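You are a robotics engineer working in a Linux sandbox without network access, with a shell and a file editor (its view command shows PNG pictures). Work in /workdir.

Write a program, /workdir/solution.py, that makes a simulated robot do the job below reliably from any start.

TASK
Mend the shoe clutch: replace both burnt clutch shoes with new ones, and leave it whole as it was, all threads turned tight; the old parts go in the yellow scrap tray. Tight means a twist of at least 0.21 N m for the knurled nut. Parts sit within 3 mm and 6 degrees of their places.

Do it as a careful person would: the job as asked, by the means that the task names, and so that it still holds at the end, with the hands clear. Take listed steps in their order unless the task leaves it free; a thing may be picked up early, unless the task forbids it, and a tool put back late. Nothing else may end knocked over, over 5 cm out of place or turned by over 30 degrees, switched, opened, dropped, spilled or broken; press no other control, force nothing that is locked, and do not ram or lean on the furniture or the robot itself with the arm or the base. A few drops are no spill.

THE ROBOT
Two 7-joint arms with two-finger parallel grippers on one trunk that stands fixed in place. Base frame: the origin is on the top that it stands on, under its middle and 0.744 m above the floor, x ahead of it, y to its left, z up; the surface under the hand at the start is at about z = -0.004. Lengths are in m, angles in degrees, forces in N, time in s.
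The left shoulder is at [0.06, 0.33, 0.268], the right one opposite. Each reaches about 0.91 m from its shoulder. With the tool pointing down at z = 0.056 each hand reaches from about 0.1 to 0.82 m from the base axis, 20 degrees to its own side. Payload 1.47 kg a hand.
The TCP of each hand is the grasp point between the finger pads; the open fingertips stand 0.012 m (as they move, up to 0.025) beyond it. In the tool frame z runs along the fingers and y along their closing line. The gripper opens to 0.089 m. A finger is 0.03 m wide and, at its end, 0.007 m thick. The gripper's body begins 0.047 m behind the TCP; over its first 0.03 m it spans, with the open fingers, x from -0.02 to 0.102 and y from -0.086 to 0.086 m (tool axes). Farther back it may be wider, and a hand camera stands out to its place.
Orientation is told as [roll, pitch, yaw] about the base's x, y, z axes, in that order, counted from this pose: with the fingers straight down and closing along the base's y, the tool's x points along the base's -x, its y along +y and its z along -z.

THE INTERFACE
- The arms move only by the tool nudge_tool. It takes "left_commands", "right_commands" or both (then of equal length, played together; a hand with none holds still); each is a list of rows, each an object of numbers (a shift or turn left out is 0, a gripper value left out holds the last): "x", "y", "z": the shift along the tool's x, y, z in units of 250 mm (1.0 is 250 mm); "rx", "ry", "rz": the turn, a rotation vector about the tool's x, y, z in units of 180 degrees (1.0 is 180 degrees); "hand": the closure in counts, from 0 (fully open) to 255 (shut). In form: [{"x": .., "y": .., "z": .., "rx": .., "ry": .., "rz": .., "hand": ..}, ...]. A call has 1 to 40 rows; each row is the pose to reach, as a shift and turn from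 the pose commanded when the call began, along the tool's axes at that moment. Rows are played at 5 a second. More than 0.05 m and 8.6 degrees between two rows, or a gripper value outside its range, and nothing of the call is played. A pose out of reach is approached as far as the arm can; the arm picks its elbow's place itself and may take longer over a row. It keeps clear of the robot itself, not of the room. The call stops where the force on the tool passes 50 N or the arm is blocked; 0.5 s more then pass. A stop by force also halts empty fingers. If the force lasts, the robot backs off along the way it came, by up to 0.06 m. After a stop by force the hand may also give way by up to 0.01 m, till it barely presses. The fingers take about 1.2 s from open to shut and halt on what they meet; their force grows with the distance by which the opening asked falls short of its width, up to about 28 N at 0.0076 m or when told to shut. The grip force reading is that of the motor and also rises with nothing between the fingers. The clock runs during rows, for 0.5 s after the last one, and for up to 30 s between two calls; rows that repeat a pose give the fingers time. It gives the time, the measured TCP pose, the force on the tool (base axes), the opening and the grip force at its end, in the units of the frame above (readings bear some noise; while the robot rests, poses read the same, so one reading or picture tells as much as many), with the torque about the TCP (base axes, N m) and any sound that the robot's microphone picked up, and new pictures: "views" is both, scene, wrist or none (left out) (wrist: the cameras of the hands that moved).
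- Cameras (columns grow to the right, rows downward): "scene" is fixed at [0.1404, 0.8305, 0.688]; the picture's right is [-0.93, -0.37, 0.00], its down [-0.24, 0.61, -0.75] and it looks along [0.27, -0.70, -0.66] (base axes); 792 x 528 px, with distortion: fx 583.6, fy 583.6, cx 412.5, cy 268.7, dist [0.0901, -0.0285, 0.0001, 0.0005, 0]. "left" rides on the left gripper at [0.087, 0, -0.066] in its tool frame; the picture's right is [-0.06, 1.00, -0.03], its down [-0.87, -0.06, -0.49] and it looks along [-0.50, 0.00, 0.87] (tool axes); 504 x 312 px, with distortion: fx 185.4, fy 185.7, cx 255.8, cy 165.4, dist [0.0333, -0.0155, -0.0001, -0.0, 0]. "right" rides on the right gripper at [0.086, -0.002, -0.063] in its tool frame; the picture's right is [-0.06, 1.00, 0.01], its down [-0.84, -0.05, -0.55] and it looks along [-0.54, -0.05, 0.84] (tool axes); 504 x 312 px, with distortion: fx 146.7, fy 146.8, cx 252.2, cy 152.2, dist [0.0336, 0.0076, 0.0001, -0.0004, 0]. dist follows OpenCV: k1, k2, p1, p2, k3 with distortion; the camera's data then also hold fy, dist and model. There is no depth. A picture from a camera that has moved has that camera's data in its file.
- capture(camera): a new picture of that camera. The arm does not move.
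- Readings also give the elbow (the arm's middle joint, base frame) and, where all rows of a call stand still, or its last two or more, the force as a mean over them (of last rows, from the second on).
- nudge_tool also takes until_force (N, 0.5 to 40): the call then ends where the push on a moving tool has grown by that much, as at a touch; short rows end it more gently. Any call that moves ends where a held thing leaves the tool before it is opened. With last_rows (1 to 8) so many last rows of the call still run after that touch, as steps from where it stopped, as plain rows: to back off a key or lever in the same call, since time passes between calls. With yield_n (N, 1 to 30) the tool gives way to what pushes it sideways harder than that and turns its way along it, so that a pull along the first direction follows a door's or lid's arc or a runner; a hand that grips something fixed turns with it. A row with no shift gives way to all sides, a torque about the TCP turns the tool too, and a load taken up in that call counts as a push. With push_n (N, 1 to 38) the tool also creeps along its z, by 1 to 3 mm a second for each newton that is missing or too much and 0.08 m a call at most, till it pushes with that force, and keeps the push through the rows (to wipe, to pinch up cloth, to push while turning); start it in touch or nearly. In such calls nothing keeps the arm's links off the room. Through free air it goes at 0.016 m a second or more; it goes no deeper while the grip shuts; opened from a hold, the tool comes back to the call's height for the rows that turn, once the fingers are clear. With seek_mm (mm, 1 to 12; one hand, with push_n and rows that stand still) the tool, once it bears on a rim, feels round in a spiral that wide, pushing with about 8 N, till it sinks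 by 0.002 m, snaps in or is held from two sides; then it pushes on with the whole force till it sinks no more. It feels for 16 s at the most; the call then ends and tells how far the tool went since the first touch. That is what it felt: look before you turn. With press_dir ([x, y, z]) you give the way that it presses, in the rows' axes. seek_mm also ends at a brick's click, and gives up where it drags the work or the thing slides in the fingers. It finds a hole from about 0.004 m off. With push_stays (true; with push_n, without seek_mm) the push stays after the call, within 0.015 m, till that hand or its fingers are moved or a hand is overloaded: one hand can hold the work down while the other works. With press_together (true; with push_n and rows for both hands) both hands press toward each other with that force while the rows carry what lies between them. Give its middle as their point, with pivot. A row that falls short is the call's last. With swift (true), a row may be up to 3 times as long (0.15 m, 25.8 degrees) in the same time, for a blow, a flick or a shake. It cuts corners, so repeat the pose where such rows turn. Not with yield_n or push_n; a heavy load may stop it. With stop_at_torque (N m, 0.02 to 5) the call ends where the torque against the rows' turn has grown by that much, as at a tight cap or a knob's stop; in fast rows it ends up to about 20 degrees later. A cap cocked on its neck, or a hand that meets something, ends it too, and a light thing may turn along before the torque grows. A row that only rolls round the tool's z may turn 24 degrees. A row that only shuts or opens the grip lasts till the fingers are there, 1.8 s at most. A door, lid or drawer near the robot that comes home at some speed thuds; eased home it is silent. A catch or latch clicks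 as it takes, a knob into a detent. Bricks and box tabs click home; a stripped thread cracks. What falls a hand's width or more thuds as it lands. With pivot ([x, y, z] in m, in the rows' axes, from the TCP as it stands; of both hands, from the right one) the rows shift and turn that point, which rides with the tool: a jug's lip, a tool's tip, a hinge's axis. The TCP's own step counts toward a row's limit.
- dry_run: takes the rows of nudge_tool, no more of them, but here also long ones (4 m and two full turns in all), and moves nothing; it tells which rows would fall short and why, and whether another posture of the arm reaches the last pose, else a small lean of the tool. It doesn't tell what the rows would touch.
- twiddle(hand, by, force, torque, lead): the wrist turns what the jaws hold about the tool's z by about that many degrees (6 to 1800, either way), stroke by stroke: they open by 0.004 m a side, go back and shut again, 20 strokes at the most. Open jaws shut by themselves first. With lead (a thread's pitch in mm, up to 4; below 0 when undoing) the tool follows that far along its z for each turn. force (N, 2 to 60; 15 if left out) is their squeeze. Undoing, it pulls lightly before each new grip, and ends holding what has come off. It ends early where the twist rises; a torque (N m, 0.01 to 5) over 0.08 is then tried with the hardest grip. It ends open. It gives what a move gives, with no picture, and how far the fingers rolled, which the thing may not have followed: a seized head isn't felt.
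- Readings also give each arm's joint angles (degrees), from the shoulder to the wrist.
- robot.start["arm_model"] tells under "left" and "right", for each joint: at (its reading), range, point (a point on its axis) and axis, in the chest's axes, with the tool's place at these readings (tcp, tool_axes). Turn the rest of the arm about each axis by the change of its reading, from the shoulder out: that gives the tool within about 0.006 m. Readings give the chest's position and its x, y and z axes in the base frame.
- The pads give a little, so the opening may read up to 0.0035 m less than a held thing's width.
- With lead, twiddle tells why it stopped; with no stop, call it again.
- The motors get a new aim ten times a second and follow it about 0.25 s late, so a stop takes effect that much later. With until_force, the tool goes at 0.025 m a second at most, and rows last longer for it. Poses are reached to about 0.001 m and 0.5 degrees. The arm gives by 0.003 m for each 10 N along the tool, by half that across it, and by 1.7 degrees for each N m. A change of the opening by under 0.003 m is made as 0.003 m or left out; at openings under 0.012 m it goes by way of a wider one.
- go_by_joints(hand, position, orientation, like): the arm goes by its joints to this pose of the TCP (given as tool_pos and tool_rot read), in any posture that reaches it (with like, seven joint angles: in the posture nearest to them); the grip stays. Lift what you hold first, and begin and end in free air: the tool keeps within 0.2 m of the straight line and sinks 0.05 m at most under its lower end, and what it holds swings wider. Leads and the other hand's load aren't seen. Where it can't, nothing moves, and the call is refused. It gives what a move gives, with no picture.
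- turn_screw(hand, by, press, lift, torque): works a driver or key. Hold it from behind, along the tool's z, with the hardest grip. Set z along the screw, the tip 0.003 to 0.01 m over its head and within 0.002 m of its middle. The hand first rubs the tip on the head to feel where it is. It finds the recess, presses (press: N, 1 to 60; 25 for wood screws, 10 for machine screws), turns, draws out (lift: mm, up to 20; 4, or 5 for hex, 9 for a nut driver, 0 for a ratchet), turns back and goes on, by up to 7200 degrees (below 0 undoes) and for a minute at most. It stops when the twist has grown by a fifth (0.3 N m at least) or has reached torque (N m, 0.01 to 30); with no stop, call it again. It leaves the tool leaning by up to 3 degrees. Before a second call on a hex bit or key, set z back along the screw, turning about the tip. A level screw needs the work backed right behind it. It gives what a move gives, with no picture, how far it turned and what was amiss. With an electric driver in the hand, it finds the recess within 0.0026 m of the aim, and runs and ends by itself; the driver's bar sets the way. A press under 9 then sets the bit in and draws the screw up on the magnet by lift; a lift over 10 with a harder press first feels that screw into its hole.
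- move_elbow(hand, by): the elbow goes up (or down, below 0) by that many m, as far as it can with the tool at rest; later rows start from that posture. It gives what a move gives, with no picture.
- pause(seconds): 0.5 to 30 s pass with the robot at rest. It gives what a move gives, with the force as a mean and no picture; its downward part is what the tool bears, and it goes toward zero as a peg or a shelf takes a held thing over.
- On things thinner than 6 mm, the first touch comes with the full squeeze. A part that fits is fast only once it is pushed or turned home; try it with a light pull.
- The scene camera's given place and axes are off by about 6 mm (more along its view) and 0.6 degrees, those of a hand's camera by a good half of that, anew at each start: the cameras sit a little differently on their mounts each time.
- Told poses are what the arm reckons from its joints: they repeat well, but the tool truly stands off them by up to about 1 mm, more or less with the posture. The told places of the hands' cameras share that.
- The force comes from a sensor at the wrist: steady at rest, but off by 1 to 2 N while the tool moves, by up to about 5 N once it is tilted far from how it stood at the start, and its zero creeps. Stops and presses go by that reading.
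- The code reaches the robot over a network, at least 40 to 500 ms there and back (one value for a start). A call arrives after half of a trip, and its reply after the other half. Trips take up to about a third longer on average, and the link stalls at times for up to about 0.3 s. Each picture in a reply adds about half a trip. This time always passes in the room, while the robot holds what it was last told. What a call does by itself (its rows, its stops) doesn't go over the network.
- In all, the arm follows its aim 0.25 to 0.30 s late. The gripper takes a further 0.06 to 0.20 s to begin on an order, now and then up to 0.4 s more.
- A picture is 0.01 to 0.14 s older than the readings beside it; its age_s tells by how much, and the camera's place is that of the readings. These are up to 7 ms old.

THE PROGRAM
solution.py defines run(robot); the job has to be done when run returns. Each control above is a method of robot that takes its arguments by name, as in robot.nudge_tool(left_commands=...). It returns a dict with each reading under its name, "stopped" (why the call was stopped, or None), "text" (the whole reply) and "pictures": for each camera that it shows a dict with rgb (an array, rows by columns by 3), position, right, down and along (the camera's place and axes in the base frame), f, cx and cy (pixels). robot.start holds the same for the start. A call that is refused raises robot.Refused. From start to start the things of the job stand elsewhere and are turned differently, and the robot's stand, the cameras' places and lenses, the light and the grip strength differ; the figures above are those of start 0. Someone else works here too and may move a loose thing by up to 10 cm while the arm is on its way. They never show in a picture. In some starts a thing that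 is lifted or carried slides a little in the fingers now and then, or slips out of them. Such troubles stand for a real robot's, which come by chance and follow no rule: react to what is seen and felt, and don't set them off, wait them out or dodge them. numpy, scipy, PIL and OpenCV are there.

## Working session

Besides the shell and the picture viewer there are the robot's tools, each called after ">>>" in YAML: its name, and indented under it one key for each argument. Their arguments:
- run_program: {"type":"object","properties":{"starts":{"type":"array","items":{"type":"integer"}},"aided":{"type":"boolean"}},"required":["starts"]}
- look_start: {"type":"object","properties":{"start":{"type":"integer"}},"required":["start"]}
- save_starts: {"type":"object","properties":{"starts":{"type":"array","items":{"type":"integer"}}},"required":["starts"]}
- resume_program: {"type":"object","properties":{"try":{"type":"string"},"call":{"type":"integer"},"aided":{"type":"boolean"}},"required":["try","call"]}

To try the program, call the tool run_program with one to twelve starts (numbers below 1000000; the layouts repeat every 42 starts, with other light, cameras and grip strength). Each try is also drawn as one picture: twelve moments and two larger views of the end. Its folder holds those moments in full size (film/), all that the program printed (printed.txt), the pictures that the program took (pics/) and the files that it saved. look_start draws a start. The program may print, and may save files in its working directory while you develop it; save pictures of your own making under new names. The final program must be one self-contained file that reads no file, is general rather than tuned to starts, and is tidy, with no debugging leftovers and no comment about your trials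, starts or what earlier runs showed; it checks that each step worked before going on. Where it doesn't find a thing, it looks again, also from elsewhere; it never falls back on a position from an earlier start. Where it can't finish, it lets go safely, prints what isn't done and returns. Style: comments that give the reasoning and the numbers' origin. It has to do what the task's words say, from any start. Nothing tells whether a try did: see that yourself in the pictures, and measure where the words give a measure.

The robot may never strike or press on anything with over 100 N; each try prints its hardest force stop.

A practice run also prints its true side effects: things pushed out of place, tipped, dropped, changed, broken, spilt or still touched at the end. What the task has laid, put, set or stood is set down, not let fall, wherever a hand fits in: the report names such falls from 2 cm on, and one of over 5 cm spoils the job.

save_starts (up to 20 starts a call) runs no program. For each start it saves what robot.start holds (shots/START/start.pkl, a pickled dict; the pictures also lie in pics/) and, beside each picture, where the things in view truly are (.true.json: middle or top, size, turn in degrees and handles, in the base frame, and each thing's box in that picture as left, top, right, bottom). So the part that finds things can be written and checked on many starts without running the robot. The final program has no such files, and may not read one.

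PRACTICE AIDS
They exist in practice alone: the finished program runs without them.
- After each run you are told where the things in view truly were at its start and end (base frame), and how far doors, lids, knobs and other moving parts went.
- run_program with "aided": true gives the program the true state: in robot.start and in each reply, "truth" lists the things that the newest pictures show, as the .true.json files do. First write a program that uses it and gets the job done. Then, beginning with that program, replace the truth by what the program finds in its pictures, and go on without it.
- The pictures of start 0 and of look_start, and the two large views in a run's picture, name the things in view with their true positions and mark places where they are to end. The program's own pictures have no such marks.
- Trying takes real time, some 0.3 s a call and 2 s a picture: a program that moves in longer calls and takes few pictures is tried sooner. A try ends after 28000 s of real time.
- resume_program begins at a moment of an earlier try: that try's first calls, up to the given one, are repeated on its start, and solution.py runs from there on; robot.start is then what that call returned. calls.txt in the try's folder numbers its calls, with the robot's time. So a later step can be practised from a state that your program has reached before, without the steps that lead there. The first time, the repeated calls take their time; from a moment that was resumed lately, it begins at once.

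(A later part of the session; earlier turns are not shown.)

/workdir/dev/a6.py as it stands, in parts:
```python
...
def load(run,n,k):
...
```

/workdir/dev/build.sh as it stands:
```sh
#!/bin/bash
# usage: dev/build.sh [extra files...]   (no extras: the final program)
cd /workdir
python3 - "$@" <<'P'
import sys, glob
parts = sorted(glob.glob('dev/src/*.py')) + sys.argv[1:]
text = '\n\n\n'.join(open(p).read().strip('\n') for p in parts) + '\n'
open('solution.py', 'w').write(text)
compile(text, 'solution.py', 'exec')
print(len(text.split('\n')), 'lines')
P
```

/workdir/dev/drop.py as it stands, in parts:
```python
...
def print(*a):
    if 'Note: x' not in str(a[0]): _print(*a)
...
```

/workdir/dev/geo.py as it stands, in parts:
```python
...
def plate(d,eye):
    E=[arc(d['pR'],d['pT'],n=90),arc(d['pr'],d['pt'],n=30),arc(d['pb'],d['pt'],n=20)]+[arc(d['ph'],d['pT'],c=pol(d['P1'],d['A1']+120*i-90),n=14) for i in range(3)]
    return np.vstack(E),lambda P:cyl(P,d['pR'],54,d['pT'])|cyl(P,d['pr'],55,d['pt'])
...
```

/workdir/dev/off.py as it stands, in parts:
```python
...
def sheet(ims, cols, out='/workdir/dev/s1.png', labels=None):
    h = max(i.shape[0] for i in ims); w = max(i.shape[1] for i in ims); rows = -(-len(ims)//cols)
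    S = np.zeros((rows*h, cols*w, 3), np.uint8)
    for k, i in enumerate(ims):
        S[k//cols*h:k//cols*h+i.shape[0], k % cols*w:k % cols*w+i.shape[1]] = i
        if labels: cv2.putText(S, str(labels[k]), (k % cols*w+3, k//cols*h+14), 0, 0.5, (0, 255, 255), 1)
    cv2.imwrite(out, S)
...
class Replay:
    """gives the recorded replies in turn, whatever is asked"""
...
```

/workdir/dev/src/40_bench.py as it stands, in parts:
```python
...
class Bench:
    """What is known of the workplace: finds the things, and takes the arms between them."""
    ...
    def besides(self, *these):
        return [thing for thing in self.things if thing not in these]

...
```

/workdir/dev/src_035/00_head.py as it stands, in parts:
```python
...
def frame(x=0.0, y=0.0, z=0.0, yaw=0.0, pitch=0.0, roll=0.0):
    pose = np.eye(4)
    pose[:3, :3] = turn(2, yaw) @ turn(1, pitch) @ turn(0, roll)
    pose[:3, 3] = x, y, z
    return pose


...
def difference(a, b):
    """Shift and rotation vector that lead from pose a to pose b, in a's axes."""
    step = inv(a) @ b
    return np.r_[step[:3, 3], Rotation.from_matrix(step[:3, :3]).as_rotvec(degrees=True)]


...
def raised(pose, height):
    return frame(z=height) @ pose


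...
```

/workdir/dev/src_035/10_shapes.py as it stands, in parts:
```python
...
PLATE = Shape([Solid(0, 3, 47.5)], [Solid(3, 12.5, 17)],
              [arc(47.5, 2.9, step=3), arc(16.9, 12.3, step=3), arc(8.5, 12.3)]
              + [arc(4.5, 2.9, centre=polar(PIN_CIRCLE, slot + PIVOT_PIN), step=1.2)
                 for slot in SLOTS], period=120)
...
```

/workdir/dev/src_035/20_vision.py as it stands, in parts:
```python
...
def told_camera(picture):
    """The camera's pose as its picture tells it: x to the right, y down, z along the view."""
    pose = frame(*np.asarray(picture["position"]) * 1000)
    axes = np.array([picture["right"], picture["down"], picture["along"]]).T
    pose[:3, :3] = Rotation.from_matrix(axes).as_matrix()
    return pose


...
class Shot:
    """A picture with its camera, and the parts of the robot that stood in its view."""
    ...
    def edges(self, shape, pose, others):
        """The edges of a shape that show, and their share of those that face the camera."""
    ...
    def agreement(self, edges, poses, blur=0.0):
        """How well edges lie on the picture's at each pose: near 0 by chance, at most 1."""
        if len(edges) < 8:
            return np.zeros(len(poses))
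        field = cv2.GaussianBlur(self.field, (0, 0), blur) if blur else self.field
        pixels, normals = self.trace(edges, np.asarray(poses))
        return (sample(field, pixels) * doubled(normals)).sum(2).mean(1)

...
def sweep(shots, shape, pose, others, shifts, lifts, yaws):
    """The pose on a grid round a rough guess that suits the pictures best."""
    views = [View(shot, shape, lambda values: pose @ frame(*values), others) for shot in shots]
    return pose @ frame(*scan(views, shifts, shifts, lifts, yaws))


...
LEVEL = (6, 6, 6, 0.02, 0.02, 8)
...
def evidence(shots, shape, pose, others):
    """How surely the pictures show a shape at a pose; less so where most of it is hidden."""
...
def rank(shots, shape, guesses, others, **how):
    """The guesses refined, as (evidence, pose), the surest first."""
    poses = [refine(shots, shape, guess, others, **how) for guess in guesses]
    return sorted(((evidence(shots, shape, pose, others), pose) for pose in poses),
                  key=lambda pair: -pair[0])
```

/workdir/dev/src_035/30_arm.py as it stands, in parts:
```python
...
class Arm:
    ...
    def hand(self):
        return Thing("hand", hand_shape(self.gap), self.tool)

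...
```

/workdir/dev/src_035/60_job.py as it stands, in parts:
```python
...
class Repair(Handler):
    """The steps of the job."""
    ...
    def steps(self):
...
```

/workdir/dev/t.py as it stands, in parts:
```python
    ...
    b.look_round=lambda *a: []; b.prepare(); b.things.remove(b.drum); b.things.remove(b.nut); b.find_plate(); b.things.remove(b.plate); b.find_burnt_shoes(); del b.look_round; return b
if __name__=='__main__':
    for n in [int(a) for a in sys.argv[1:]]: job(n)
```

>>> run_program:
  starts: [1060,1061,1062,1063,1064,1065,1066,1067,1068,1069,1070,1071]

```text
start 1060: the program ran to its end; ended at 932 s after 383 calls; force stops 0; side effects: none; picture: runs/035_start1060/film.png
truly, at the start (base frame, m): side plate middle [0.264, 0.315, 0.059], turned -94.0 degrees; clutch drum middle [0.265, 0.316, 0.058], turned -94.0 degrees; relined clutch shoe middle [0.289, -0.049, 0.009], turned 51.0 degrees; relined clutch shoe middle [0.181, 0.071, 0.009], turned -63.0 degrees; knurled nut middle [0.265, 0.316, 0.088], turned -94.0 degrees; yellow scrap tray top [0.276, 0.637, 0.003], turned -107.0 degrees; leaflet middle [0.453, 0.257, 0.131], turned -97.0 degrees; wheel hood middle [0.163, -0.147, 0.07], turned -87.0 degrees; yellow scrap tray middle [0.276, 0.637, 0.013], turned -107.0 degrees
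truly, at the end (base frame, m): side plate middle [0.264, 0.316, 0.059], turned -94.0 degrees; clutch drum middle [0.264, 0.316, 0.058], turned -94.0 degrees; relined clutch shoe middle [0.28, 0.284, 0.043], turned -64.0 degrees; knurled nut middle [0.265, 0.316, 0.088], turned 51.0 degrees; burnt clutch shoe middle [0.299, 0.63, 0.013], turned -17.0 degrees; burnt clutch shoe middle [0.25, 0.644, 0.013], turned -17.0 degrees; yellow scrap tray top [0.276, 0.637, 0.003], turned -107.0 degrees; yellow scrap tray middle [0.276, 0.637, 0.013], turned -107.0 degrees; leaflet middle [0.521, -0.555, 0.131], turned -94.0 degrees; tool rest middle [0.23, -0.253, 0.038], turned -87.0 degrees; leaflet middle [0.453, 0.257, 0.131], turned -97.0 degrees
The nut took 0.35 N m.
The clutch is mended.

start 1061: the program ran to its end; ended at 1012 s after 430 calls; force stops 0; side effects: none; picture: runs/035_start1061/film.png
truly, at the start (base frame, m): side plate middle [0.298, 0.149, 0.054], turned -100.0 degrees; clutch drum middle [0.299, 0.149, 0.053], turned -100.0 degrees; relined clutch shoe middle [0.227, -0.042, 0.004], turned 21.0 degrees; relined clutch shoe middle [0.149, -0.156, 0.004], turned 120.0 degrees; knurled nut middle [0.299, 0.149, 0.083], turned -100.0 degrees; burnt clutch shoe middle [0.32, 0.175, 0.038], turned 50.0 degrees; yellow scrap tray top [0.354, 0.435, -0.002], turned -81.0 degrees; yellow scrap tray middle [0.354, 0.435, 0.008], turned -81.0 degrees; leaflet middle [0.525, 0.148, 0.126], turned -111.0 degrees; wheel hood middle [0.257, -0.239, 0.065], turned -103.0 degrees
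truly, at the end (base frame, m): side plate middle [0.298, 0.149, 0.054], turned -99.0 degrees; clutch drum middle [0.299, 0.15, 0.053], turned -99.0 degrees; relined clutch shoe middle [0.311, 0.117, 0.038], turned -70.0 degrees; relined clutch shoe middle [0.321, 0.177, 0.038], turned 51.0 degrees; knurled nut middle [0.299, 0.149, 0.083], turned 20.0 degrees; burnt clutch shoe middle [0.378, 0.439, 0.008], turned 8.0 degrees; burnt clutch shoe middle [0.33, 0.433, 0.008], turned 9.0 degrees; yellow scrap tray top [0.354, 0.435, -0.002], turned -81.0 degrees; yellow scrap tray middle [0.354, 0.435, 0.008], turned -81.0 degrees; leaflet middle [0.525, 0.148, 0.126], turned -111.0 degrees; tool rest middle [0.293, -0.36, 0.033], turned -103.0 degrees; wheel hood middle [0.257, -0.239, 0.065], turned -103.0 degrees; peg holder middle [0.304, -0.306, 0.011], turned -103.0 degrees
Note: the burnt shoe slipped out of the fingers; looking for it.
The nut took 0.37 N m.
The clutch is mended.

start 1062: the program ran to its end; ended at 827 s after 389 calls; force stops 0; side effects: none; picture: runs/035_start1062/film.png
truly, at the start (base frame, m): side plate middle [0.218, 0.22, 0.052], turned -81.0 degrees; clutch drum middle [0.218, 0.221, 0.051], turned -81.0 degrees; relined clutch shoe middle [0.082, 0.142, 0.002], turned 153.0 degrees; relined clutch shoe middle [0.253, 0.008, 0.002], turned 69.0 degrees; knurled nut middle [0.218, 0.221, 0.081], turned -81.0 degrees; burnt clutch shoe middle [0.24, 0.195, 0.036], turned -51.0 degrees; burnt clutch shoe middle [0.23, 0.252, 0.036], turned 69.0 degrees; leaflet middle [0.526, 0.3, 0.124], turned -78.0 degrees; wheel hood middle [0.305, -0.239, 0.064], turned -80.0 degrees; yellow scrap tray middle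 [0.178, 0.497, 0.006], turned -84.0 degrees; peg holder middle [0.375, -0.282, 0.009], turned -80.0 degrees; tool rest middle [0.385, -0.336, 0.031], turned -80.0 degrees
truly, at the end (base frame, m): side plate middle [0.218, 0.22, 0.052], turned -80.0 degrees; clutch drum middle [0.218, 0.22, 0.051], turned -80.0 degrees; relined clutch shoe middle [0.241, 0.194, 0.036], turned -51.0 degrees; relined clutch shoe middle [0.231, 0.253, 0.036], turned 70.0 degrees; knurled nut middle [0.218, 0.221, 0.081], turned -56.0 degrees; burnt clutch shoe middle [0.201, 0.5, 0.006], turned 6.0 degrees; burnt clutch shoe middle [0.154, 0.496, 0.006], turned 6.0 degrees; yellow scrap tray top [0.178, 0.497, -0.004], turned -84.0 degrees; yellow scrap tray middle [0.178, 0.497, 0.006], turned -84.0 degrees; tool rest middle [0.385, -0.336, 0.031], turned -80.0 degrees; wheel hood middle [0.305, -0.239, 0.064], turned -80.0 degrees; peg holder middle [0.375, -0.282, 0.009], turned -80.0 degrees
The nut took 0.35 N m.
The clutch is mended.

start 1063: the program ran to its end; ended at 863 s after 406 calls; force stops 0; side effects: none; picture: runs/035_start1063/film.png
truly, at the start (base frame, m): side plate middle [0.221, -0.002, 0.058], turned -104.0 degrees; clutch drum middle [0.221, -0.002, 0.057], turned -104.0 degrees; relined clutch shoe middle [0.329, 0.083, 0.008], turned 13.0 degrees; relined clutch shoe middle [0.184, -0.288, 0.008], turned 98.0 degrees; knurled nut middle [0.221, -0.002, 0.087], turned -104.0 degrees; burnt clutch shoe middle [0.245, 0.022, 0.042], turned 46.0 degrees; yellow scrap tray top [0.27, 0.275, 0.002], turned -85.0 degrees; leaflet middle [0.477, -0.153, 0.13], turned -102.0 degrees; yellow scrap tray middle [0.27, 0.275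, 0.012], turned -85.0 degrees
truly, at the end (base frame, m): side plate middle [0.221, -0.002, 0.058], turned -105.0 degrees; clutch drum middle [0.221, -0.002, 0.057], turned -105.0 degrees; relined clutch shoe middle [0.231, -0.036, 0.042], turned -74.0 degrees; knurled nut middle [0.221, -0.002, 0.087], turned 26.0 degrees; burnt clutch shoe middle [0.293, 0.277, 0.012], turned 5.0 degrees; burnt clutch shoe middle [0.245, 0.275, 0.012], turned 5.0 degrees; yellow scrap tray top [0.271, 0.275, 0.002], turned -85.0 degrees; yellow scrap tray middle [0.271, 0.275, 0.012], turned -85.0 degrees
Note: the side plate slipped out of the fingers; looking for it.
The nut took 0.30 N m.
The clutch is mended.

start 1064: the program ran to its end; ended at 707 s after 288 calls; force stops 0; side effects: none; picture: runs/035_start1064/film.png
truly, at the start (base frame, m): side plate middle [0.267, 0.199, 0.056], turned -92.0 degrees; clutch drum middle [0.268, 0.199, 0.055], turned -92.0 degrees; relined clutch shoe middle [0.321, -0.012, 0.005], turned 172.0 degrees; relined clutch shoe middle [0.429, 0.205, 0.005], turned -160.0 degrees; relined clutch shoe middle [0.233, 0.201, 0.039], turned 178.0 degrees; knurled nut middle [0.268, 0.199, 0.085], turned -92.0 degrees; burnt clutch shoe middle [0.286, 0.228, 0.039], turned 58.0 degrees; yellow scrap tray top [0.263, 0.48, -0.001], turned -104.0 degrees; leaflet middle [0.567, 0.114, 0.128], turned -92.0 degrees; yellow scrap tray middle [0.263, 0.48, 0.009], turned -104.0 degrees; wheel hood middle [0.265, -0.257, 0.067], turned -104.0 degrees
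truly, at the end (base frame, m): side plate middle [0.267, 0.199, 0.056], turned -93.0 degrees; clutch drum middle [0.127, 0.187, 0.019], turned -60.0 degrees; relined clutch shoe middle [0.284, 0.168, 0.039], turned -62.0 degrees; relined clutch shoe middle [0.287, 0.229, 0.039], turned 57.0 degrees; relined clutch shoe middle [0.233, 0.201, 0.039], turned 178.0 degrees; knurled nut middle [0.295, 0.318, 0.002], turned -18.0 degrees; burnt clutch shoe middle [0.238, 0.486, 0.009], turned -14.0 degrees; burnt clutch shoe middle [0.288, 0.475, 0.009], turned 166.0 degrees; yellow scrap tray top [0.263, 0.48, -0.001], turned -104.0 degrees; leaflet middle [0.567, 0.114, 0.128], turned -92.0 degrees; wheel hood middle [0.265, -0.257, 0.067], turned -104.0 degrees
Stopped: the side plate is not to be seen. Not done: put back the side plate, put back the drum, tighten the nut, check the tray.

start 1065: the program ran to its end; ended at 849 s after 360 calls; force stops 0; side effects: none; picture: runs/035_start1065/film.png
truly, at the start (base frame, m): side plate middle [0.266, 0.162, 0.056], turned -89.0 degrees; clutch drum middle [0.266, 0.162, 0.055], turned -89.0 degrees; relined clutch shoe middle [0.128, 0.029, 0.005], turned -127.0 degrees; relined clutch shoe middle [0.223, -0.005, 0.005], turned -30.0 degrees; relined clutch shoe middle [0.231, 0.162, 0.039], turned -179.0 degrees; knurled nut middle [0.266, 0.162, 0.085], turned -89.0 degrees; burnt clutch shoe middle [0.283, 0.191, 0.039], turned 61.0 degrees; yellow scrap tray top [0.249, 0.45, -0.001], turned -80.0 degrees; yellow scrap tray middle [0.249, 0.45, 0.009], turned -80.0 degrees; leaflet middle [0.552, 0.293, 0.128], turned -81.0 degrees; wheel hood middle [0.286, -0.288, 0.067],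 turned -61.0 degrees
truly, at the end (base frame, m): side plate middle [0.266, 0.162, 0.056], turned -90.0 degrees; clutch drum middle [0.266, 0.162, 0.055], turned -90.0 degrees; relined clutch shoe middle [0.284, 0.193, 0.039], turned 60.0 degrees; relined clutch shoe middle [0.231, 0.162, 0.039], turned -179.0 degrees; knurled nut middle [0.266, 0.162, 0.085], turned 18.0 degrees; burnt clutch shoe middle [0.223, 0.446, 0.009], turned 10.0 degrees; burnt clutch shoe middle [0.269, 0.455, 0.009], turned 10.0 degrees; yellow scrap tray top [0.249, 0.45, -0.001], turned -80.0 degrees; yellow scrap tray middle [0.249, 0.45, 0.009], turned -80.0 degrees; leaflet middle [0.552, 0.293, 0.128], turned -81.0 degrees
The nut took 0.35 N m.
The clutch is mended.

start 1066: the program ran to its end; ended at 910 s after 385 calls; force stops 0; side effects: none; picture: runs/035_start1066/film.png
truly, at the start (base frame, m): side plate middle [0.267, 0.184, 0.056], turned -96.0 degrees; clutch drum middle [0.268, 0.184, 0.054], turned -96.0 degrees; relined clutch shoe middle [0.222, -0.071, 0.005], turned -42.0 degrees; relined clutch shoe middle [0.262, -0.141, 0.005], turned 56.0 degrees; relined clutch shoe middle [0.233, 0.188, 0.039], turned 174.0 degrees; knurled nut middle [0.268, 0.184, 0.085], turned -96.0 degrees; burnt clutch shoe middle [0.288, 0.211, 0.039], turned 54.0 degrees; yellow scrap tray top [0.296, 0.454, -0.001], turned -96.0 degrees; yellow scrap tray middle [0.296, 0.454, 0.009], turned -96.0 degrees; leaflet middle [0.529, 0.238, 0.128], turned -105.0 degrees; wheel hood middle [0.215, -0.291, 0.067], turned -59.0 degrees
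truly, at the end (base frame, m): side plate middle [0.267, 0.184, 0.056], turned -97.0 degrees; clutch drum middle [0.268, 0.185, 0.054], turned -97.0 degrees; relined clutch shoe middle [0.283, 0.152, 0.039], turned -67.0 degrees; relined clutch shoe middle [0.289, 0.213, 0.039], turned 54.0 degrees; knurled nut middle [0.268, 0.184, 0.085], turned -43.0 degrees; burnt clutch shoe middle [0.271, 0.458, 0.009], turned -6.0 degrees; burnt clutch shoe middle [0.32, 0.455, 0.009], turned 174.0 degrees; yellow scrap tray top [0.296, 0.454, -0.001], turned -96.0 degrees; yellow scrap tray middle [0.296, 0.454, 0.009], turned -96.0 degrees; leaflet middle [0.529, 0.238, 0.128], turned -105.0 degrees; tool rest middle [0.324, -0.354, 0.035], turned -59.0 degrees; wheel hood middle [0.215, -0.291, 0.067], turned -59.0 degrees; peg holder middle [0.296, -0.307, 0.012], turned -59.0 degrees; leaflet middle [0.491, -0.696, 0.128], turned -96.0 degrees
The nut took 0.34 N m.
The clutch is mended.

start 1067: the program ran to its end; ended at 1015 s after 409 calls; force stops 0; side effects: none; picture: runs/035_start1067/film.png
truly, at the start (base frame, m): side plate middle [0.223, 0.27, 0.051], turned -79.0 degrees; clutch drum middle [0.224, 0.27, 0.05], turned -79.0 degrees; relined clutch shoe middle [0.306, 0.129, 0.001], turned -8.0 degrees; relined clutch shoe middle [0.075, 0.182, 0.001], turned 14.0 degrees; knurled nut middle [0.224, 0.27, 0.08], turned -79.0 degrees; burnt clutch shoe middle [0.245, 0.245, 0.035], turned -49.0 degrees; burnt clutch shoe middle [0.235, 0.302, 0.035], turned 71.0 degrees; leaflet middle [0.47, 0.367, 0.123], turned -92.0 degrees; wheel hood middle [0.312, -0.153, 0.062], turned -124.0 degrees; yellow scrap tray middle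 [0.152, 0.539, 0.005], turned -96.0 degrees; peg holder middle [0.332, -0.234, 0.008], turned -124.0 degrees; tool rest middle [0.301, -0.279, 0.03], turned -124.0 degrees
truly, at the end (base frame, m): side plate middle [0.223, 0.27, 0.051], turned -80.0 degrees; clutch drum middle [0.224, 0.271, 0.05], turned -80.0 degrees; relined clutch shoe middle [0.236, 0.304, 0.035], turned 70.0 degrees; knurled nut middle [0.224, 0.27, 0.08], turned 34.0 degrees; burnt clutch shoe middle [0.175, 0.538, 0.005], turned -6.0 degrees; burnt clutch shoe middle [0.126, 0.543, 0.005], turned -6.0 degrees; yellow scrap tray top [0.152, 0.539, -0.005], turned -96.0 degrees; yellow scrap tray middle [0.152, 0.539, 0.005], turned -96.0 degrees; leaflet middle [0.47, 0.367, 0.123], turned -92.0 degrees; tool rest middle [0.301, -0.279, 0.03], turned -124.0 degrees; wheel hood middle [0.312, -0.153, 0.062], turned -124.0 degrees; peg holder middle [0.332, -0.234, 0.008], turned -124.0 degrees
The nut took 0.34 N m.
The clutch is mended.

start 1068: the program ran to its end; ended at 779 s after 349 calls; force stops 0; side effects: none; picture: runs/035_start1068/film.png
truly, at the start (base frame, m): side plate middle [0.258, 0.198, 0.057], turned -80.0 degrees; clutch drum middle [0.259, 0.199, 0.055], turned -80.0 degrees; relined clutch shoe middle [0.314, 0.021, 0.006], turned -41.0 degrees; relined clutch shoe middle [0.151, -0.108, 0.006], turned 179.0 degrees; knurled nut middle [0.259, 0.199, 0.086], turned -80.0 degrees; yellow scrap tray top [0.178, 0.478, 0.0], turned -68.0 degrees; yellow scrap tray middle [0.178, 0.478, 0.01], turned -68.0 degrees; leaflet middle [0.549, 0.228, 0.129], turned -67.0 degrees; wheel hood middle [0.319, -0.283, 0.068], turned -70.0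 degrees
truly, at the end (base frame, m): side plate middle [0.259, 0.199, 0.057], turned -80.0 degrees; clutch drum middle [0.259, 0.199, 0.055], turned -80.0 degrees; knurled nut middle [0.259, 0.199, 0.086], turned 52.0 degrees; burnt clutch shoe middle [0.154, 0.468, 0.01], turned 22.0 degrees; burnt clutch shoe middle [0.197, 0.486, 0.01], turned 22.0 degrees; yellow scrap tray top [0.178, 0.478, 0.0], turned -68.0 degrees; yellow scrap tray middle [0.178, 0.478, 0.01], turned -68.0 degrees; wheel hood middle [0.319, -0.283, 0.068], turned -70.0 degrees; tool rest middle [0.414, -0.366, 0.036], turned -70.0 degrees; peg holder middle [0.395, -0.314, 0.013], turned -70.0 degrees; leaflet middle [0.549, 0.228, 0.129], turned -67.0 degrees
The nut took 0.36 N m.
The clutch is mended.

start 1069: the program ran to its end; ended at 800 s after 350 calls; force stops 0; side effects: none; picture: runs/035_start1069/film.png
truly, at the start (base frame, m): side plate middle [0.293, 0.172, 0.052], turned -102.0 degrees; clutch drum middle [0.294, 0.172, 0.051], turned -102.0 degrees; relined clutch shoe middle [0.105, 0.131, 0.002], turned 31.0 degrees; relined clutch shoe middle [0.32, 0.0, 0.002], turned -165.0 degrees; knurled nut middle [0.294, 0.172, 0.081], turned -102.0 degrees; burnt clutch shoe middle [0.316, 0.197, 0.036], turned 48.0 degrees; yellow scrap tray top [0.343, 0.454, -0.004], turned -93.0 degrees; leaflet middle [0.59, 0.221, 0.124], turned -115.0 degrees; yellow scrap tray middle [0.343, 0.454, 0.006], turned -93.0 degrees; wheel hood middle [0.199, -0.254, 0.063], turned -91.0 degrees
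truly, at the end (base frame, m): side plate middle [0.293, 0.172, 0.052], turned -102.0 degrees; clutch drum middle [0.293, 0.172, 0.051], turned -102.0 degrees; knurled nut middle [0.294, 0.172, 0.081], turned 12.0 degrees; burnt clutch shoe middle [0.317, 0.456, 0.006], turned -2.0 degrees; burnt clutch shoe middle [0.367, 0.454, 0.006], turned -2.0 degrees; yellow scrap tray top [0.343, 0.454, -0.004], turned -93.0 degrees; yellow scrap tray middle [0.343, 0.454, 0.006], turned -93.0 degrees; leaflet middle [0.59, 0.221, 0.124], turned -115.0 degrees; tool rest middle [0.258, -0.366, 0.031], turned -91.0 degrees; wheel hood middle [0.199, -0.254, 0.063], turned -91.0 degrees; peg holder middle [0.259, -0.311, 0.009], turned -91.0 degrees
The nut took 0.34 N m.
The clutch is mended.

start 1070: the program ran to its end; ended at 705 s after 329 calls; force stops 0; side effects: none; picture: runs/035_start1070/film.png
truly, at the start (base frame, m): side plate middle [0.282, 0.144, 0.054], turned -145.0 degrees; clutch drum middle [0.283, 0.144, 0.053], turned -145.0 degrees; relined clutch shoe middle [0.157, 0.089, 0.004], turned -51.0 degrees; relined clutch shoe middle [0.212, -0.016, 0.004], turned 37.0 degrees; relined clutch shoe middle [0.263, 0.172, 0.038], turned 125.0 degrees; knurled nut middle [0.283, 0.144, 0.083], turned -145.0 degrees; yellow scrap tray top [0.506, 0.324, -0.002], turned -163.0 degrees; leaflet middle [0.549, -0.007, 0.126], turned -154.0 degrees; yellow scrap tray middle [0.506, 0.324, 0.008], turned -163.0 degrees
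truly, at the end (base frame, m): side plate middle [0.283, 0.144, 0.054], turned -145.0 degrees; clutch drum middle [0.283, 0.144, 0.053], turned -146.0 degrees; knurled nut middle [0.283, 0.144, 0.083], turned -65.0 degrees; burnt clutch shoe middle [0.512, 0.303, 0.008], turned -73.0 degrees; burnt clutch shoe middle [0.499, 0.347, 0.008], turned -73.0 degrees; yellow scrap tray top [0.506, 0.324, -0.002], turned -163.0 degrees; yellow scrap tray middle [0.506, 0.324, 0.008], turned -163.0 degrees; leaflet middle [0.549, -0.007, 0.126], turned -154.0 degrees
The nut took 0.31 N m.
The clutch is mended.

start 1071: the program ran to its end; ended at 752 s after 337 calls; force stops 0; side effects: none; picture: runs/035_start1071/film.png
truly, at the start (base frame, m): side plate middle [0.262, 0.115, 0.054], turned -93.0 degrees; clutch drum middle [0.262, 0.115, 0.053], turned -93.0 degrees; relined clutch shoe middle [0.174, -0.087, 0.003], turned 168.0 degrees; relined clutch shoe middle [0.258, -0.094, 0.003], turned -100.0 degrees; knurled nut middle [0.262, 0.115, 0.083], turned -93.0 degrees; yellow scrap tray top [0.256, 0.433, -0.003], turned -108.0 degrees; leaflet middle [0.544, 0.03, 0.126], turned -78.0 degrees; yellow scrap tray middle [0.256, 0.433, 0.007], turned -108.0 degrees; wheel hood middle [0.282, -0.301, 0.065], turned -119.0 degrees
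truly, at the end (base frame, m): side plate middle [0.261, 0.114, 0.054], turned -94.0 degrees; clutch drum middle [0.262, 0.115, 0.053], turned -93.0 degrees; knurled nut middle [0.262, 0.115, 0.083], turned -42.0 degrees; burnt clutch shoe middle [0.234, 0.44, 0.007], turned -18.0 degrees; burnt clutch shoe middle [0.28, 0.426, 0.007], turned 162.0 degrees; yellow scrap tray top [0.257, 0.433, -0.003], turned -108.0 degrees; yellow scrap tray middle [0.257, 0.433, 0.007], turned -108.0 degrees; leaflet middle [0.531, -0.752, 0.126], turned -93.0 degrees; wheel flange middle [0.178, -0.889, 0.027], turned 177.0 degrees
The nut took 0.40 N m.
The clutch is mended.
```

```bash
cd /workdir; ls runs/035_start1064 runs/035_start1064/pics | tail -42 | tr '\n' ' '; tail -45 runs/035_start1064/calls.txt | cut -c1-90 | head -22; cd dev; python3 - <<'E'
from off import *
F=sorted(glob.glob('/workdir/runs/035_start1064/pics/*.png'),key=lambda f:int(os.path.basename(f).split('_')[0]))[-13:-4]
sheet([cv2.imread(f) for f in F],3,labels=[os.path.basename(f) for f in F])
E
```

```text
218_left.json 218_left.png 224_left.json 224_left.png 229_right.json 229_right.png 237_right.json 237_right.png 242_right.json 242_right.png 248_right.json 248_right.png 255_right.json 255_right.png 266_right.json 266_right.png 273_right.json 273_right.png 281_right.json 281_right.png 287_right.json 287_right.png 293_right.json 293_right.png 305_right.json 305_right.png 307_right.json 307_right.png 309_right.json 309_right.png 314_right.json 314_right.png 318_left.json 318_left.png 322_left.json 322_left.png 327_right.json 327_right.png 330_right.json 330_right.png 332_right.json 332_right.png 244 591.6 s capture
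245 593.7 s go_by_joints
246 596.8 s go_by_joints
247 598.0 s go_by_joints
248 600.8 s go_by_joints
249 603.4 s go_by_joints
250 603.8 s capture
251 606.2 s nudge_tool
252 609.9 s nudge_tool
253 612.0 s nudge_tool
254 614.2 s nudge_tool
255 617.3 s nudge_tool
256 618.8 s go_by_joints
257 621.4 s go_by_joints
258 624.3 s go_by_joints
259 626.8 s go_by_joints
260 629.7 s go_by_joints
261 630.1 s capture
262 635.3 s go_by_joints
263 635.7 s capture
264 644.6 s go_by_joints
265 645.0 s capture
```

View /workdir/dev/s1.png

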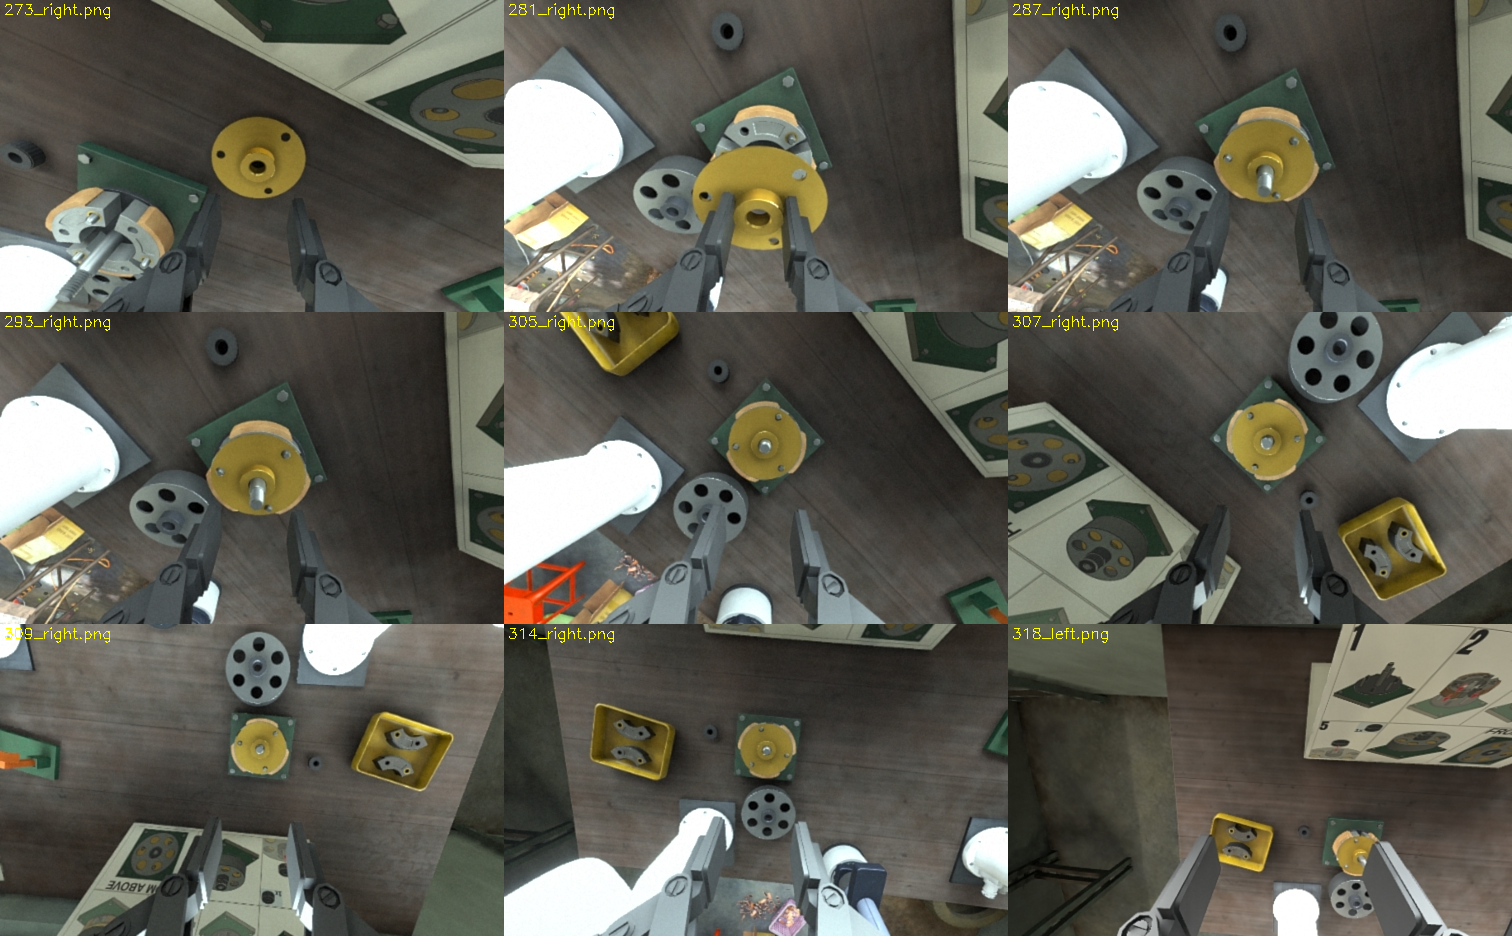

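```bash
cd /workdir; awk '$1>=228 && $1<=256' runs/035_start1064/calls.txt | cut -c1-40 | paste - - - -; cd dev; python3 - <<'E'
from off import *
F=['/workdir/runs/035_start1064/pics/%d_right.png'%i for i in (281,287,293)]
sheet([cv2.resize(cv2.imread(f)[90:255,180:335],None,fx=3,fy=3,interpolation=cv2.INTER_CUBIC) for f in F],3)
for f in F: print(json.load(open(f[:-3]+'json'))['position'])
E
```

```text
228 555.7 s go_by_joints	229 556.9 s go_by_joints	230 560.1 s go_by_joints	231 560.5 s capture
232 562.9 s nudge_tool	233 567.0 s nudge_tool	234 569.1 s nudge_tool	235 572.7 s nudge_tool
236 574.0 s go_by_joints	237 575.6 s go_by_joints	238 576.9 s go_by_joints	239 577.3 s capture
240 579.1 s nudge_tool	241 585.9 s nudge_tool	242 587.8 s nudge_tool	243 591.2 s nudge_tool
244 591.6 s capture	245 593.7 s go_by_joints	246 596.8 s go_by_joints	247 598.0 s go_by_joints
248 600.8 s go_by_joints	249 603.4 s go_by_joints	250 603.8 s capture	251 606.2 s nudge_tool
252 609.9 s nudge_tool	253 612.0 s nudge_tool	254 614.2 s nudge_tool	255 617.3 s nudge_tool
256 618.8 s go_by_joints			
[0.3204, 0.2783, 0.202]
[0.3215, 0.2787, 0.2022]
[0.3221, 0.2798, 0.2026]
```

View /workdir/dev/s1.png

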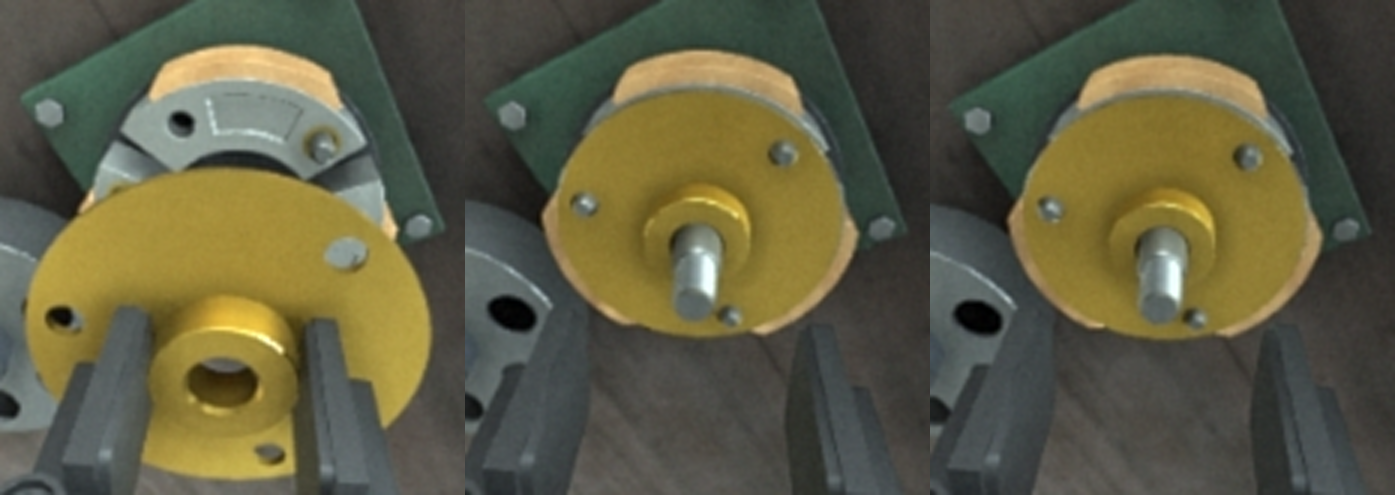

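```bash
cd /workdir; dev/build.sh dev/rec.py
```

```text
2208 lines
```

>>> run_program:
  starts: [1064]
  aided: true

```text
start 1064: the program ran to its end; ended at 977 s after 391 calls; force stops 0; side effects: none; picture: runs/036_start1064/film.png
truly, at the start (base frame, m): side plate middle [0.267, 0.199, 0.056], turned -92.0 degrees; clutch drum middle [0.268, 0.199, 0.055], turned -92.0 degrees; relined clutch shoe middle [0.321, -0.012, 0.005], turned 172.0 degrees; relined clutch shoe middle [0.429, 0.205, 0.005], turned -160.0 degrees; relined clutch shoe middle [0.233, 0.201, 0.039], turned 178.0 degrees; knurled nut middle [0.268, 0.199, 0.085], turned -92.0 degrees; burnt clutch shoe middle [0.286, 0.228, 0.039], turned 58.0 degrees; yellow scrap tray top [0.263, 0.48, -0.001], turned -104.0 degrees; leaflet middle [0.567, 0.114, 0.128], turned -92.0 degrees; yellow scrap tray middle [0.263, 0.48, 0.009], turned -104.0 degrees; wheel hood middle [0.265, -0.257, 0.067], turned -104.0 degrees
truly, at the end (base frame, m): side plate middle [0.267, 0.2, 0.056], turned -93.0 degrees; clutch drum middle [0.268, 0.2, 0.055], turned -93.0 degrees; knurled nut middle [0.268, 0.199, 0.085], turned -39.0 degrees; burnt clutch shoe middle [0.238, 0.486, 0.009], turned -14.0 degrees; burnt clutch shoe middle [0.287, 0.474, 0.009], turned 166.0 degrees; yellow scrap tray top [0.263, 0.48, -0.001], turned -104.0 degrees; yellow scrap tray middle [0.263, 0.48, 0.009], turned -104.0 degrees; tool rest middle [0.297, -0.379, 0.035], turned -104.0 degrees; wheel hood middle [0.265, -0.257, 0.067], turned -104.0 degrees; peg holder middle [0.311, -0.326, 0.012], turned -104.0 degrees; leaflet middle [0.567, 0.114, 0.128], turned -92.0 degrees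; leaflet middle [0.55, -0.663, 0.128], turned -92.0 degrees
Note: the burnt shoe slipped out of the fingers; looking for it.
The nut took 0.38 N m.
The clutch is mended.
```

```bash
cd /workdir/dev; grep -E "track side plate|lower side|realign" ../runs/036_start1064/notes.txt | tail -9 | sed 's/  */ /g' | cut -c1-150; cat > e23.py <<'E'
from off import *
import off, dill_stub
E
cat > e23.py <<'E'
from off import *
import off
class Stop(BaseException): pass
tr=Bench.track
def track(s,shots,thing,fitted=False):
    if fitted and thing is s.plate: raise Stop(shots[0])
    return tr(s,shots,thing,fitted)
Bench.track=track
R=Replay('036_start1064'); b=Repair(R)
try:
    for n,f in b.steps(): f()
except Stop as e: own=e.args[0]
Bench.track=tr
def load(i,side='right'):
    f='/workdir/runs/035_start1064/pics/%d_%s.'%(i,side); p=json.load(open(f+'json')); p['rgb']=cv2.imread(f+'png')[...,::-1].copy(); p.setdefault('f',p.get('fx'))
    arm=own.arm; keep=arm.tool; arm.tool=told_camera(p)@inv(own.told)@own.hand.pose; s=Shot(p,[arm.hand()],arm); arm.tool=keep; return s
seat=b.plate.pose; o=b.besides(b.plate)
if __name__=='__main__':
    ims=[]
    for s in (own,load(287),load(293)):
        e,_=s.edges(PLATE,seat,o); print('scan',s.agreement(e,[raised(seat,z) for z in range(0,13,2)],1.2))
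        for dx,dy in ((0,0),(1,0),(-1,0),(0,1),(0,-1),(1,1),(-1,-1)):
            p=b.plate.pose=frame(dx,dy)@seat; r=b.track([s],b.plate,True); print(' ',dx,dy,r,difference(seat,b.plate.pose)[[0,1,2,5]],round(evidence([s],PLATE,b.plate.pose,o),2),'sweep',(sweep([s],PLATE,p,o,[0],range(0,13,2),[0])-p)[2,3])
        print(' rank',[(round(float(v),2),round(float((q-seat)[2,3]),1)) for v,q in rank([s],PLATE,[raised(seat,z) for z in range(0,13,2)],o,spread=LEVEL)])
E
OMP_NUM_THREADS=1 python3 e23.py
```

```text
[238] t=600.8 realign right [0.48 0.51 0.25] 0.09 -> [269.02 199.61 -3.87]
[249] t=628.8 track side plate True [ 0.41 -0.11 0. 0.03] ev 0.93 | true-est [-0.76 -0.49 -0.79] yaw 0.0 tilt 0
[257] t=646.0 realign right [-0.24 0.35 -0.23] -0.33 -> [268.78 199.96 -4.09]
[259] t=655.7 lower side plate True [ 0.08 0.28 0.03 0.17 -0.16 0.14] | true-est [-1.7 -0.7 -0.94] yaw -0.3 tilt 0
[262] t=661.0 track side plate True [ 0.2 -0.71 0. -0.03] ev 0.79 | true-est [-1.62 -0.67 -0.91] yaw -0.2 tilt 0
[277] t=694.0 realign right [ 0.26 -0.12 -0.02] 0.25 -> [269.04 199.84 -4.11]
[294] t=736.8 realign right [ 0.11 -0.06 -0.16] 0.07 -> [269.15 199.77 -4.27]
[296] t=738.9 realign right [ 0.07 -0.17 -0.17] -0.04 -> [269.22 199.61 -4.44]
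[307] t=759.4 realign right [-0.15 -0.12 0.23] 0.02 -> [269.07 199.49 -4.21]
Note: the burnt shoe slipped out of the fingers; looking for it.
scan [0.69 0.67 0.6  0.5  0.4  0.31 0.25]
  0 0 True [ 0.2  -0.71  0.   -0.03] 0.79 sweep 0.0
  1 0 True [ 0.13 -0.77  0.   -0.05] 0.79 sweep 0.0
  -1 0 True [ 0.26 -0.62  0.   -0.09] 0.79 sweep 0.0
  0 1 True [ 0.3  -0.68  0.   -0.21] 0.79 sweep 2.0
  0 -1 True [ 0.22 -0.71  0.   -0.07] 0.79 sweep 0.0
  1 1 True [ 0.14 -0.78  0.    0.02] 0.78 sweep 2.0
  -1 -1 True [ 0.25 -0.61  0.   -0.08] 0.79 sweep 0.0
 rank [(0.79, 0.6), (0.78, 0.8), (0.65, 7.4), (0.62, 8.5), (0.61, 8.5), (0.6, 7.7), (0.39, 9.3)]
scan [0.66 0.65 0.58 0.49 0.41 0.34 0.29]
  0 0 True [ 0.07 -0.64  0.    0.27] 0.77 sweep 0.0
  1 0 True [-0.4  -2.7   6.7   0.39] 0.62 sweep 2.0
  -1 0 True [ 0.32 -0.29  0.    0.37] 0.78 sweep 0.0
  0 1 True [ 0.07 -1.28  2.86  0.13] 0.73 sweep 2.0
  0 -1 True [ 0.25 -0.65  0.    0.19] 0.78 sweep 0.0
  1 1 True [-0.36 -2.75  6.57  0.33] 0.62 sweep 2.0
  -1 -1 True [ 0.42 -0.18  0.    0.34] 0.77 sweep 0.0
 rank [(0.77, 1.1), (0.63, 6.3), (0.61, 7.0), (0.58, 8.0), (0.58, 8.5), (0.58, 7.3), (0.49, 8.4)]
scan [0.66 0.65 0.59 0.51 0.43 0.36 0.29]
  0 0 True [ 0.07 -0.23  0.    0.21] 0.79 sweep 0.0
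  1 0 True [-0.48 -2.14  5.59  0.18] 0.65 sweep 2.0
  -1 0 True [ 0.17 -0.1   0.    0.25] 0.79 sweep 0.0
  0 1 True [-0.01 -0.95  2.65 -0.02] 0.73 sweep 2.0
  0 -1 True [ 0.16 -0.39  0.    0.09] 0.78 sweep 0.0
  1 1 True [-0.59 -2.6   6.56  0.17] 0.62 sweep 2.0
  -1 -1 True [0.34 0.06 0.   0.16] 0.77 sweep 0.0
 rank [(0.78, 0.8), (0.65, 5.6), (0.61, 6.8), (0.59, 7.1), (0.59, 7.5), (0.55, 9.3), (0.5, 8.5)]
```

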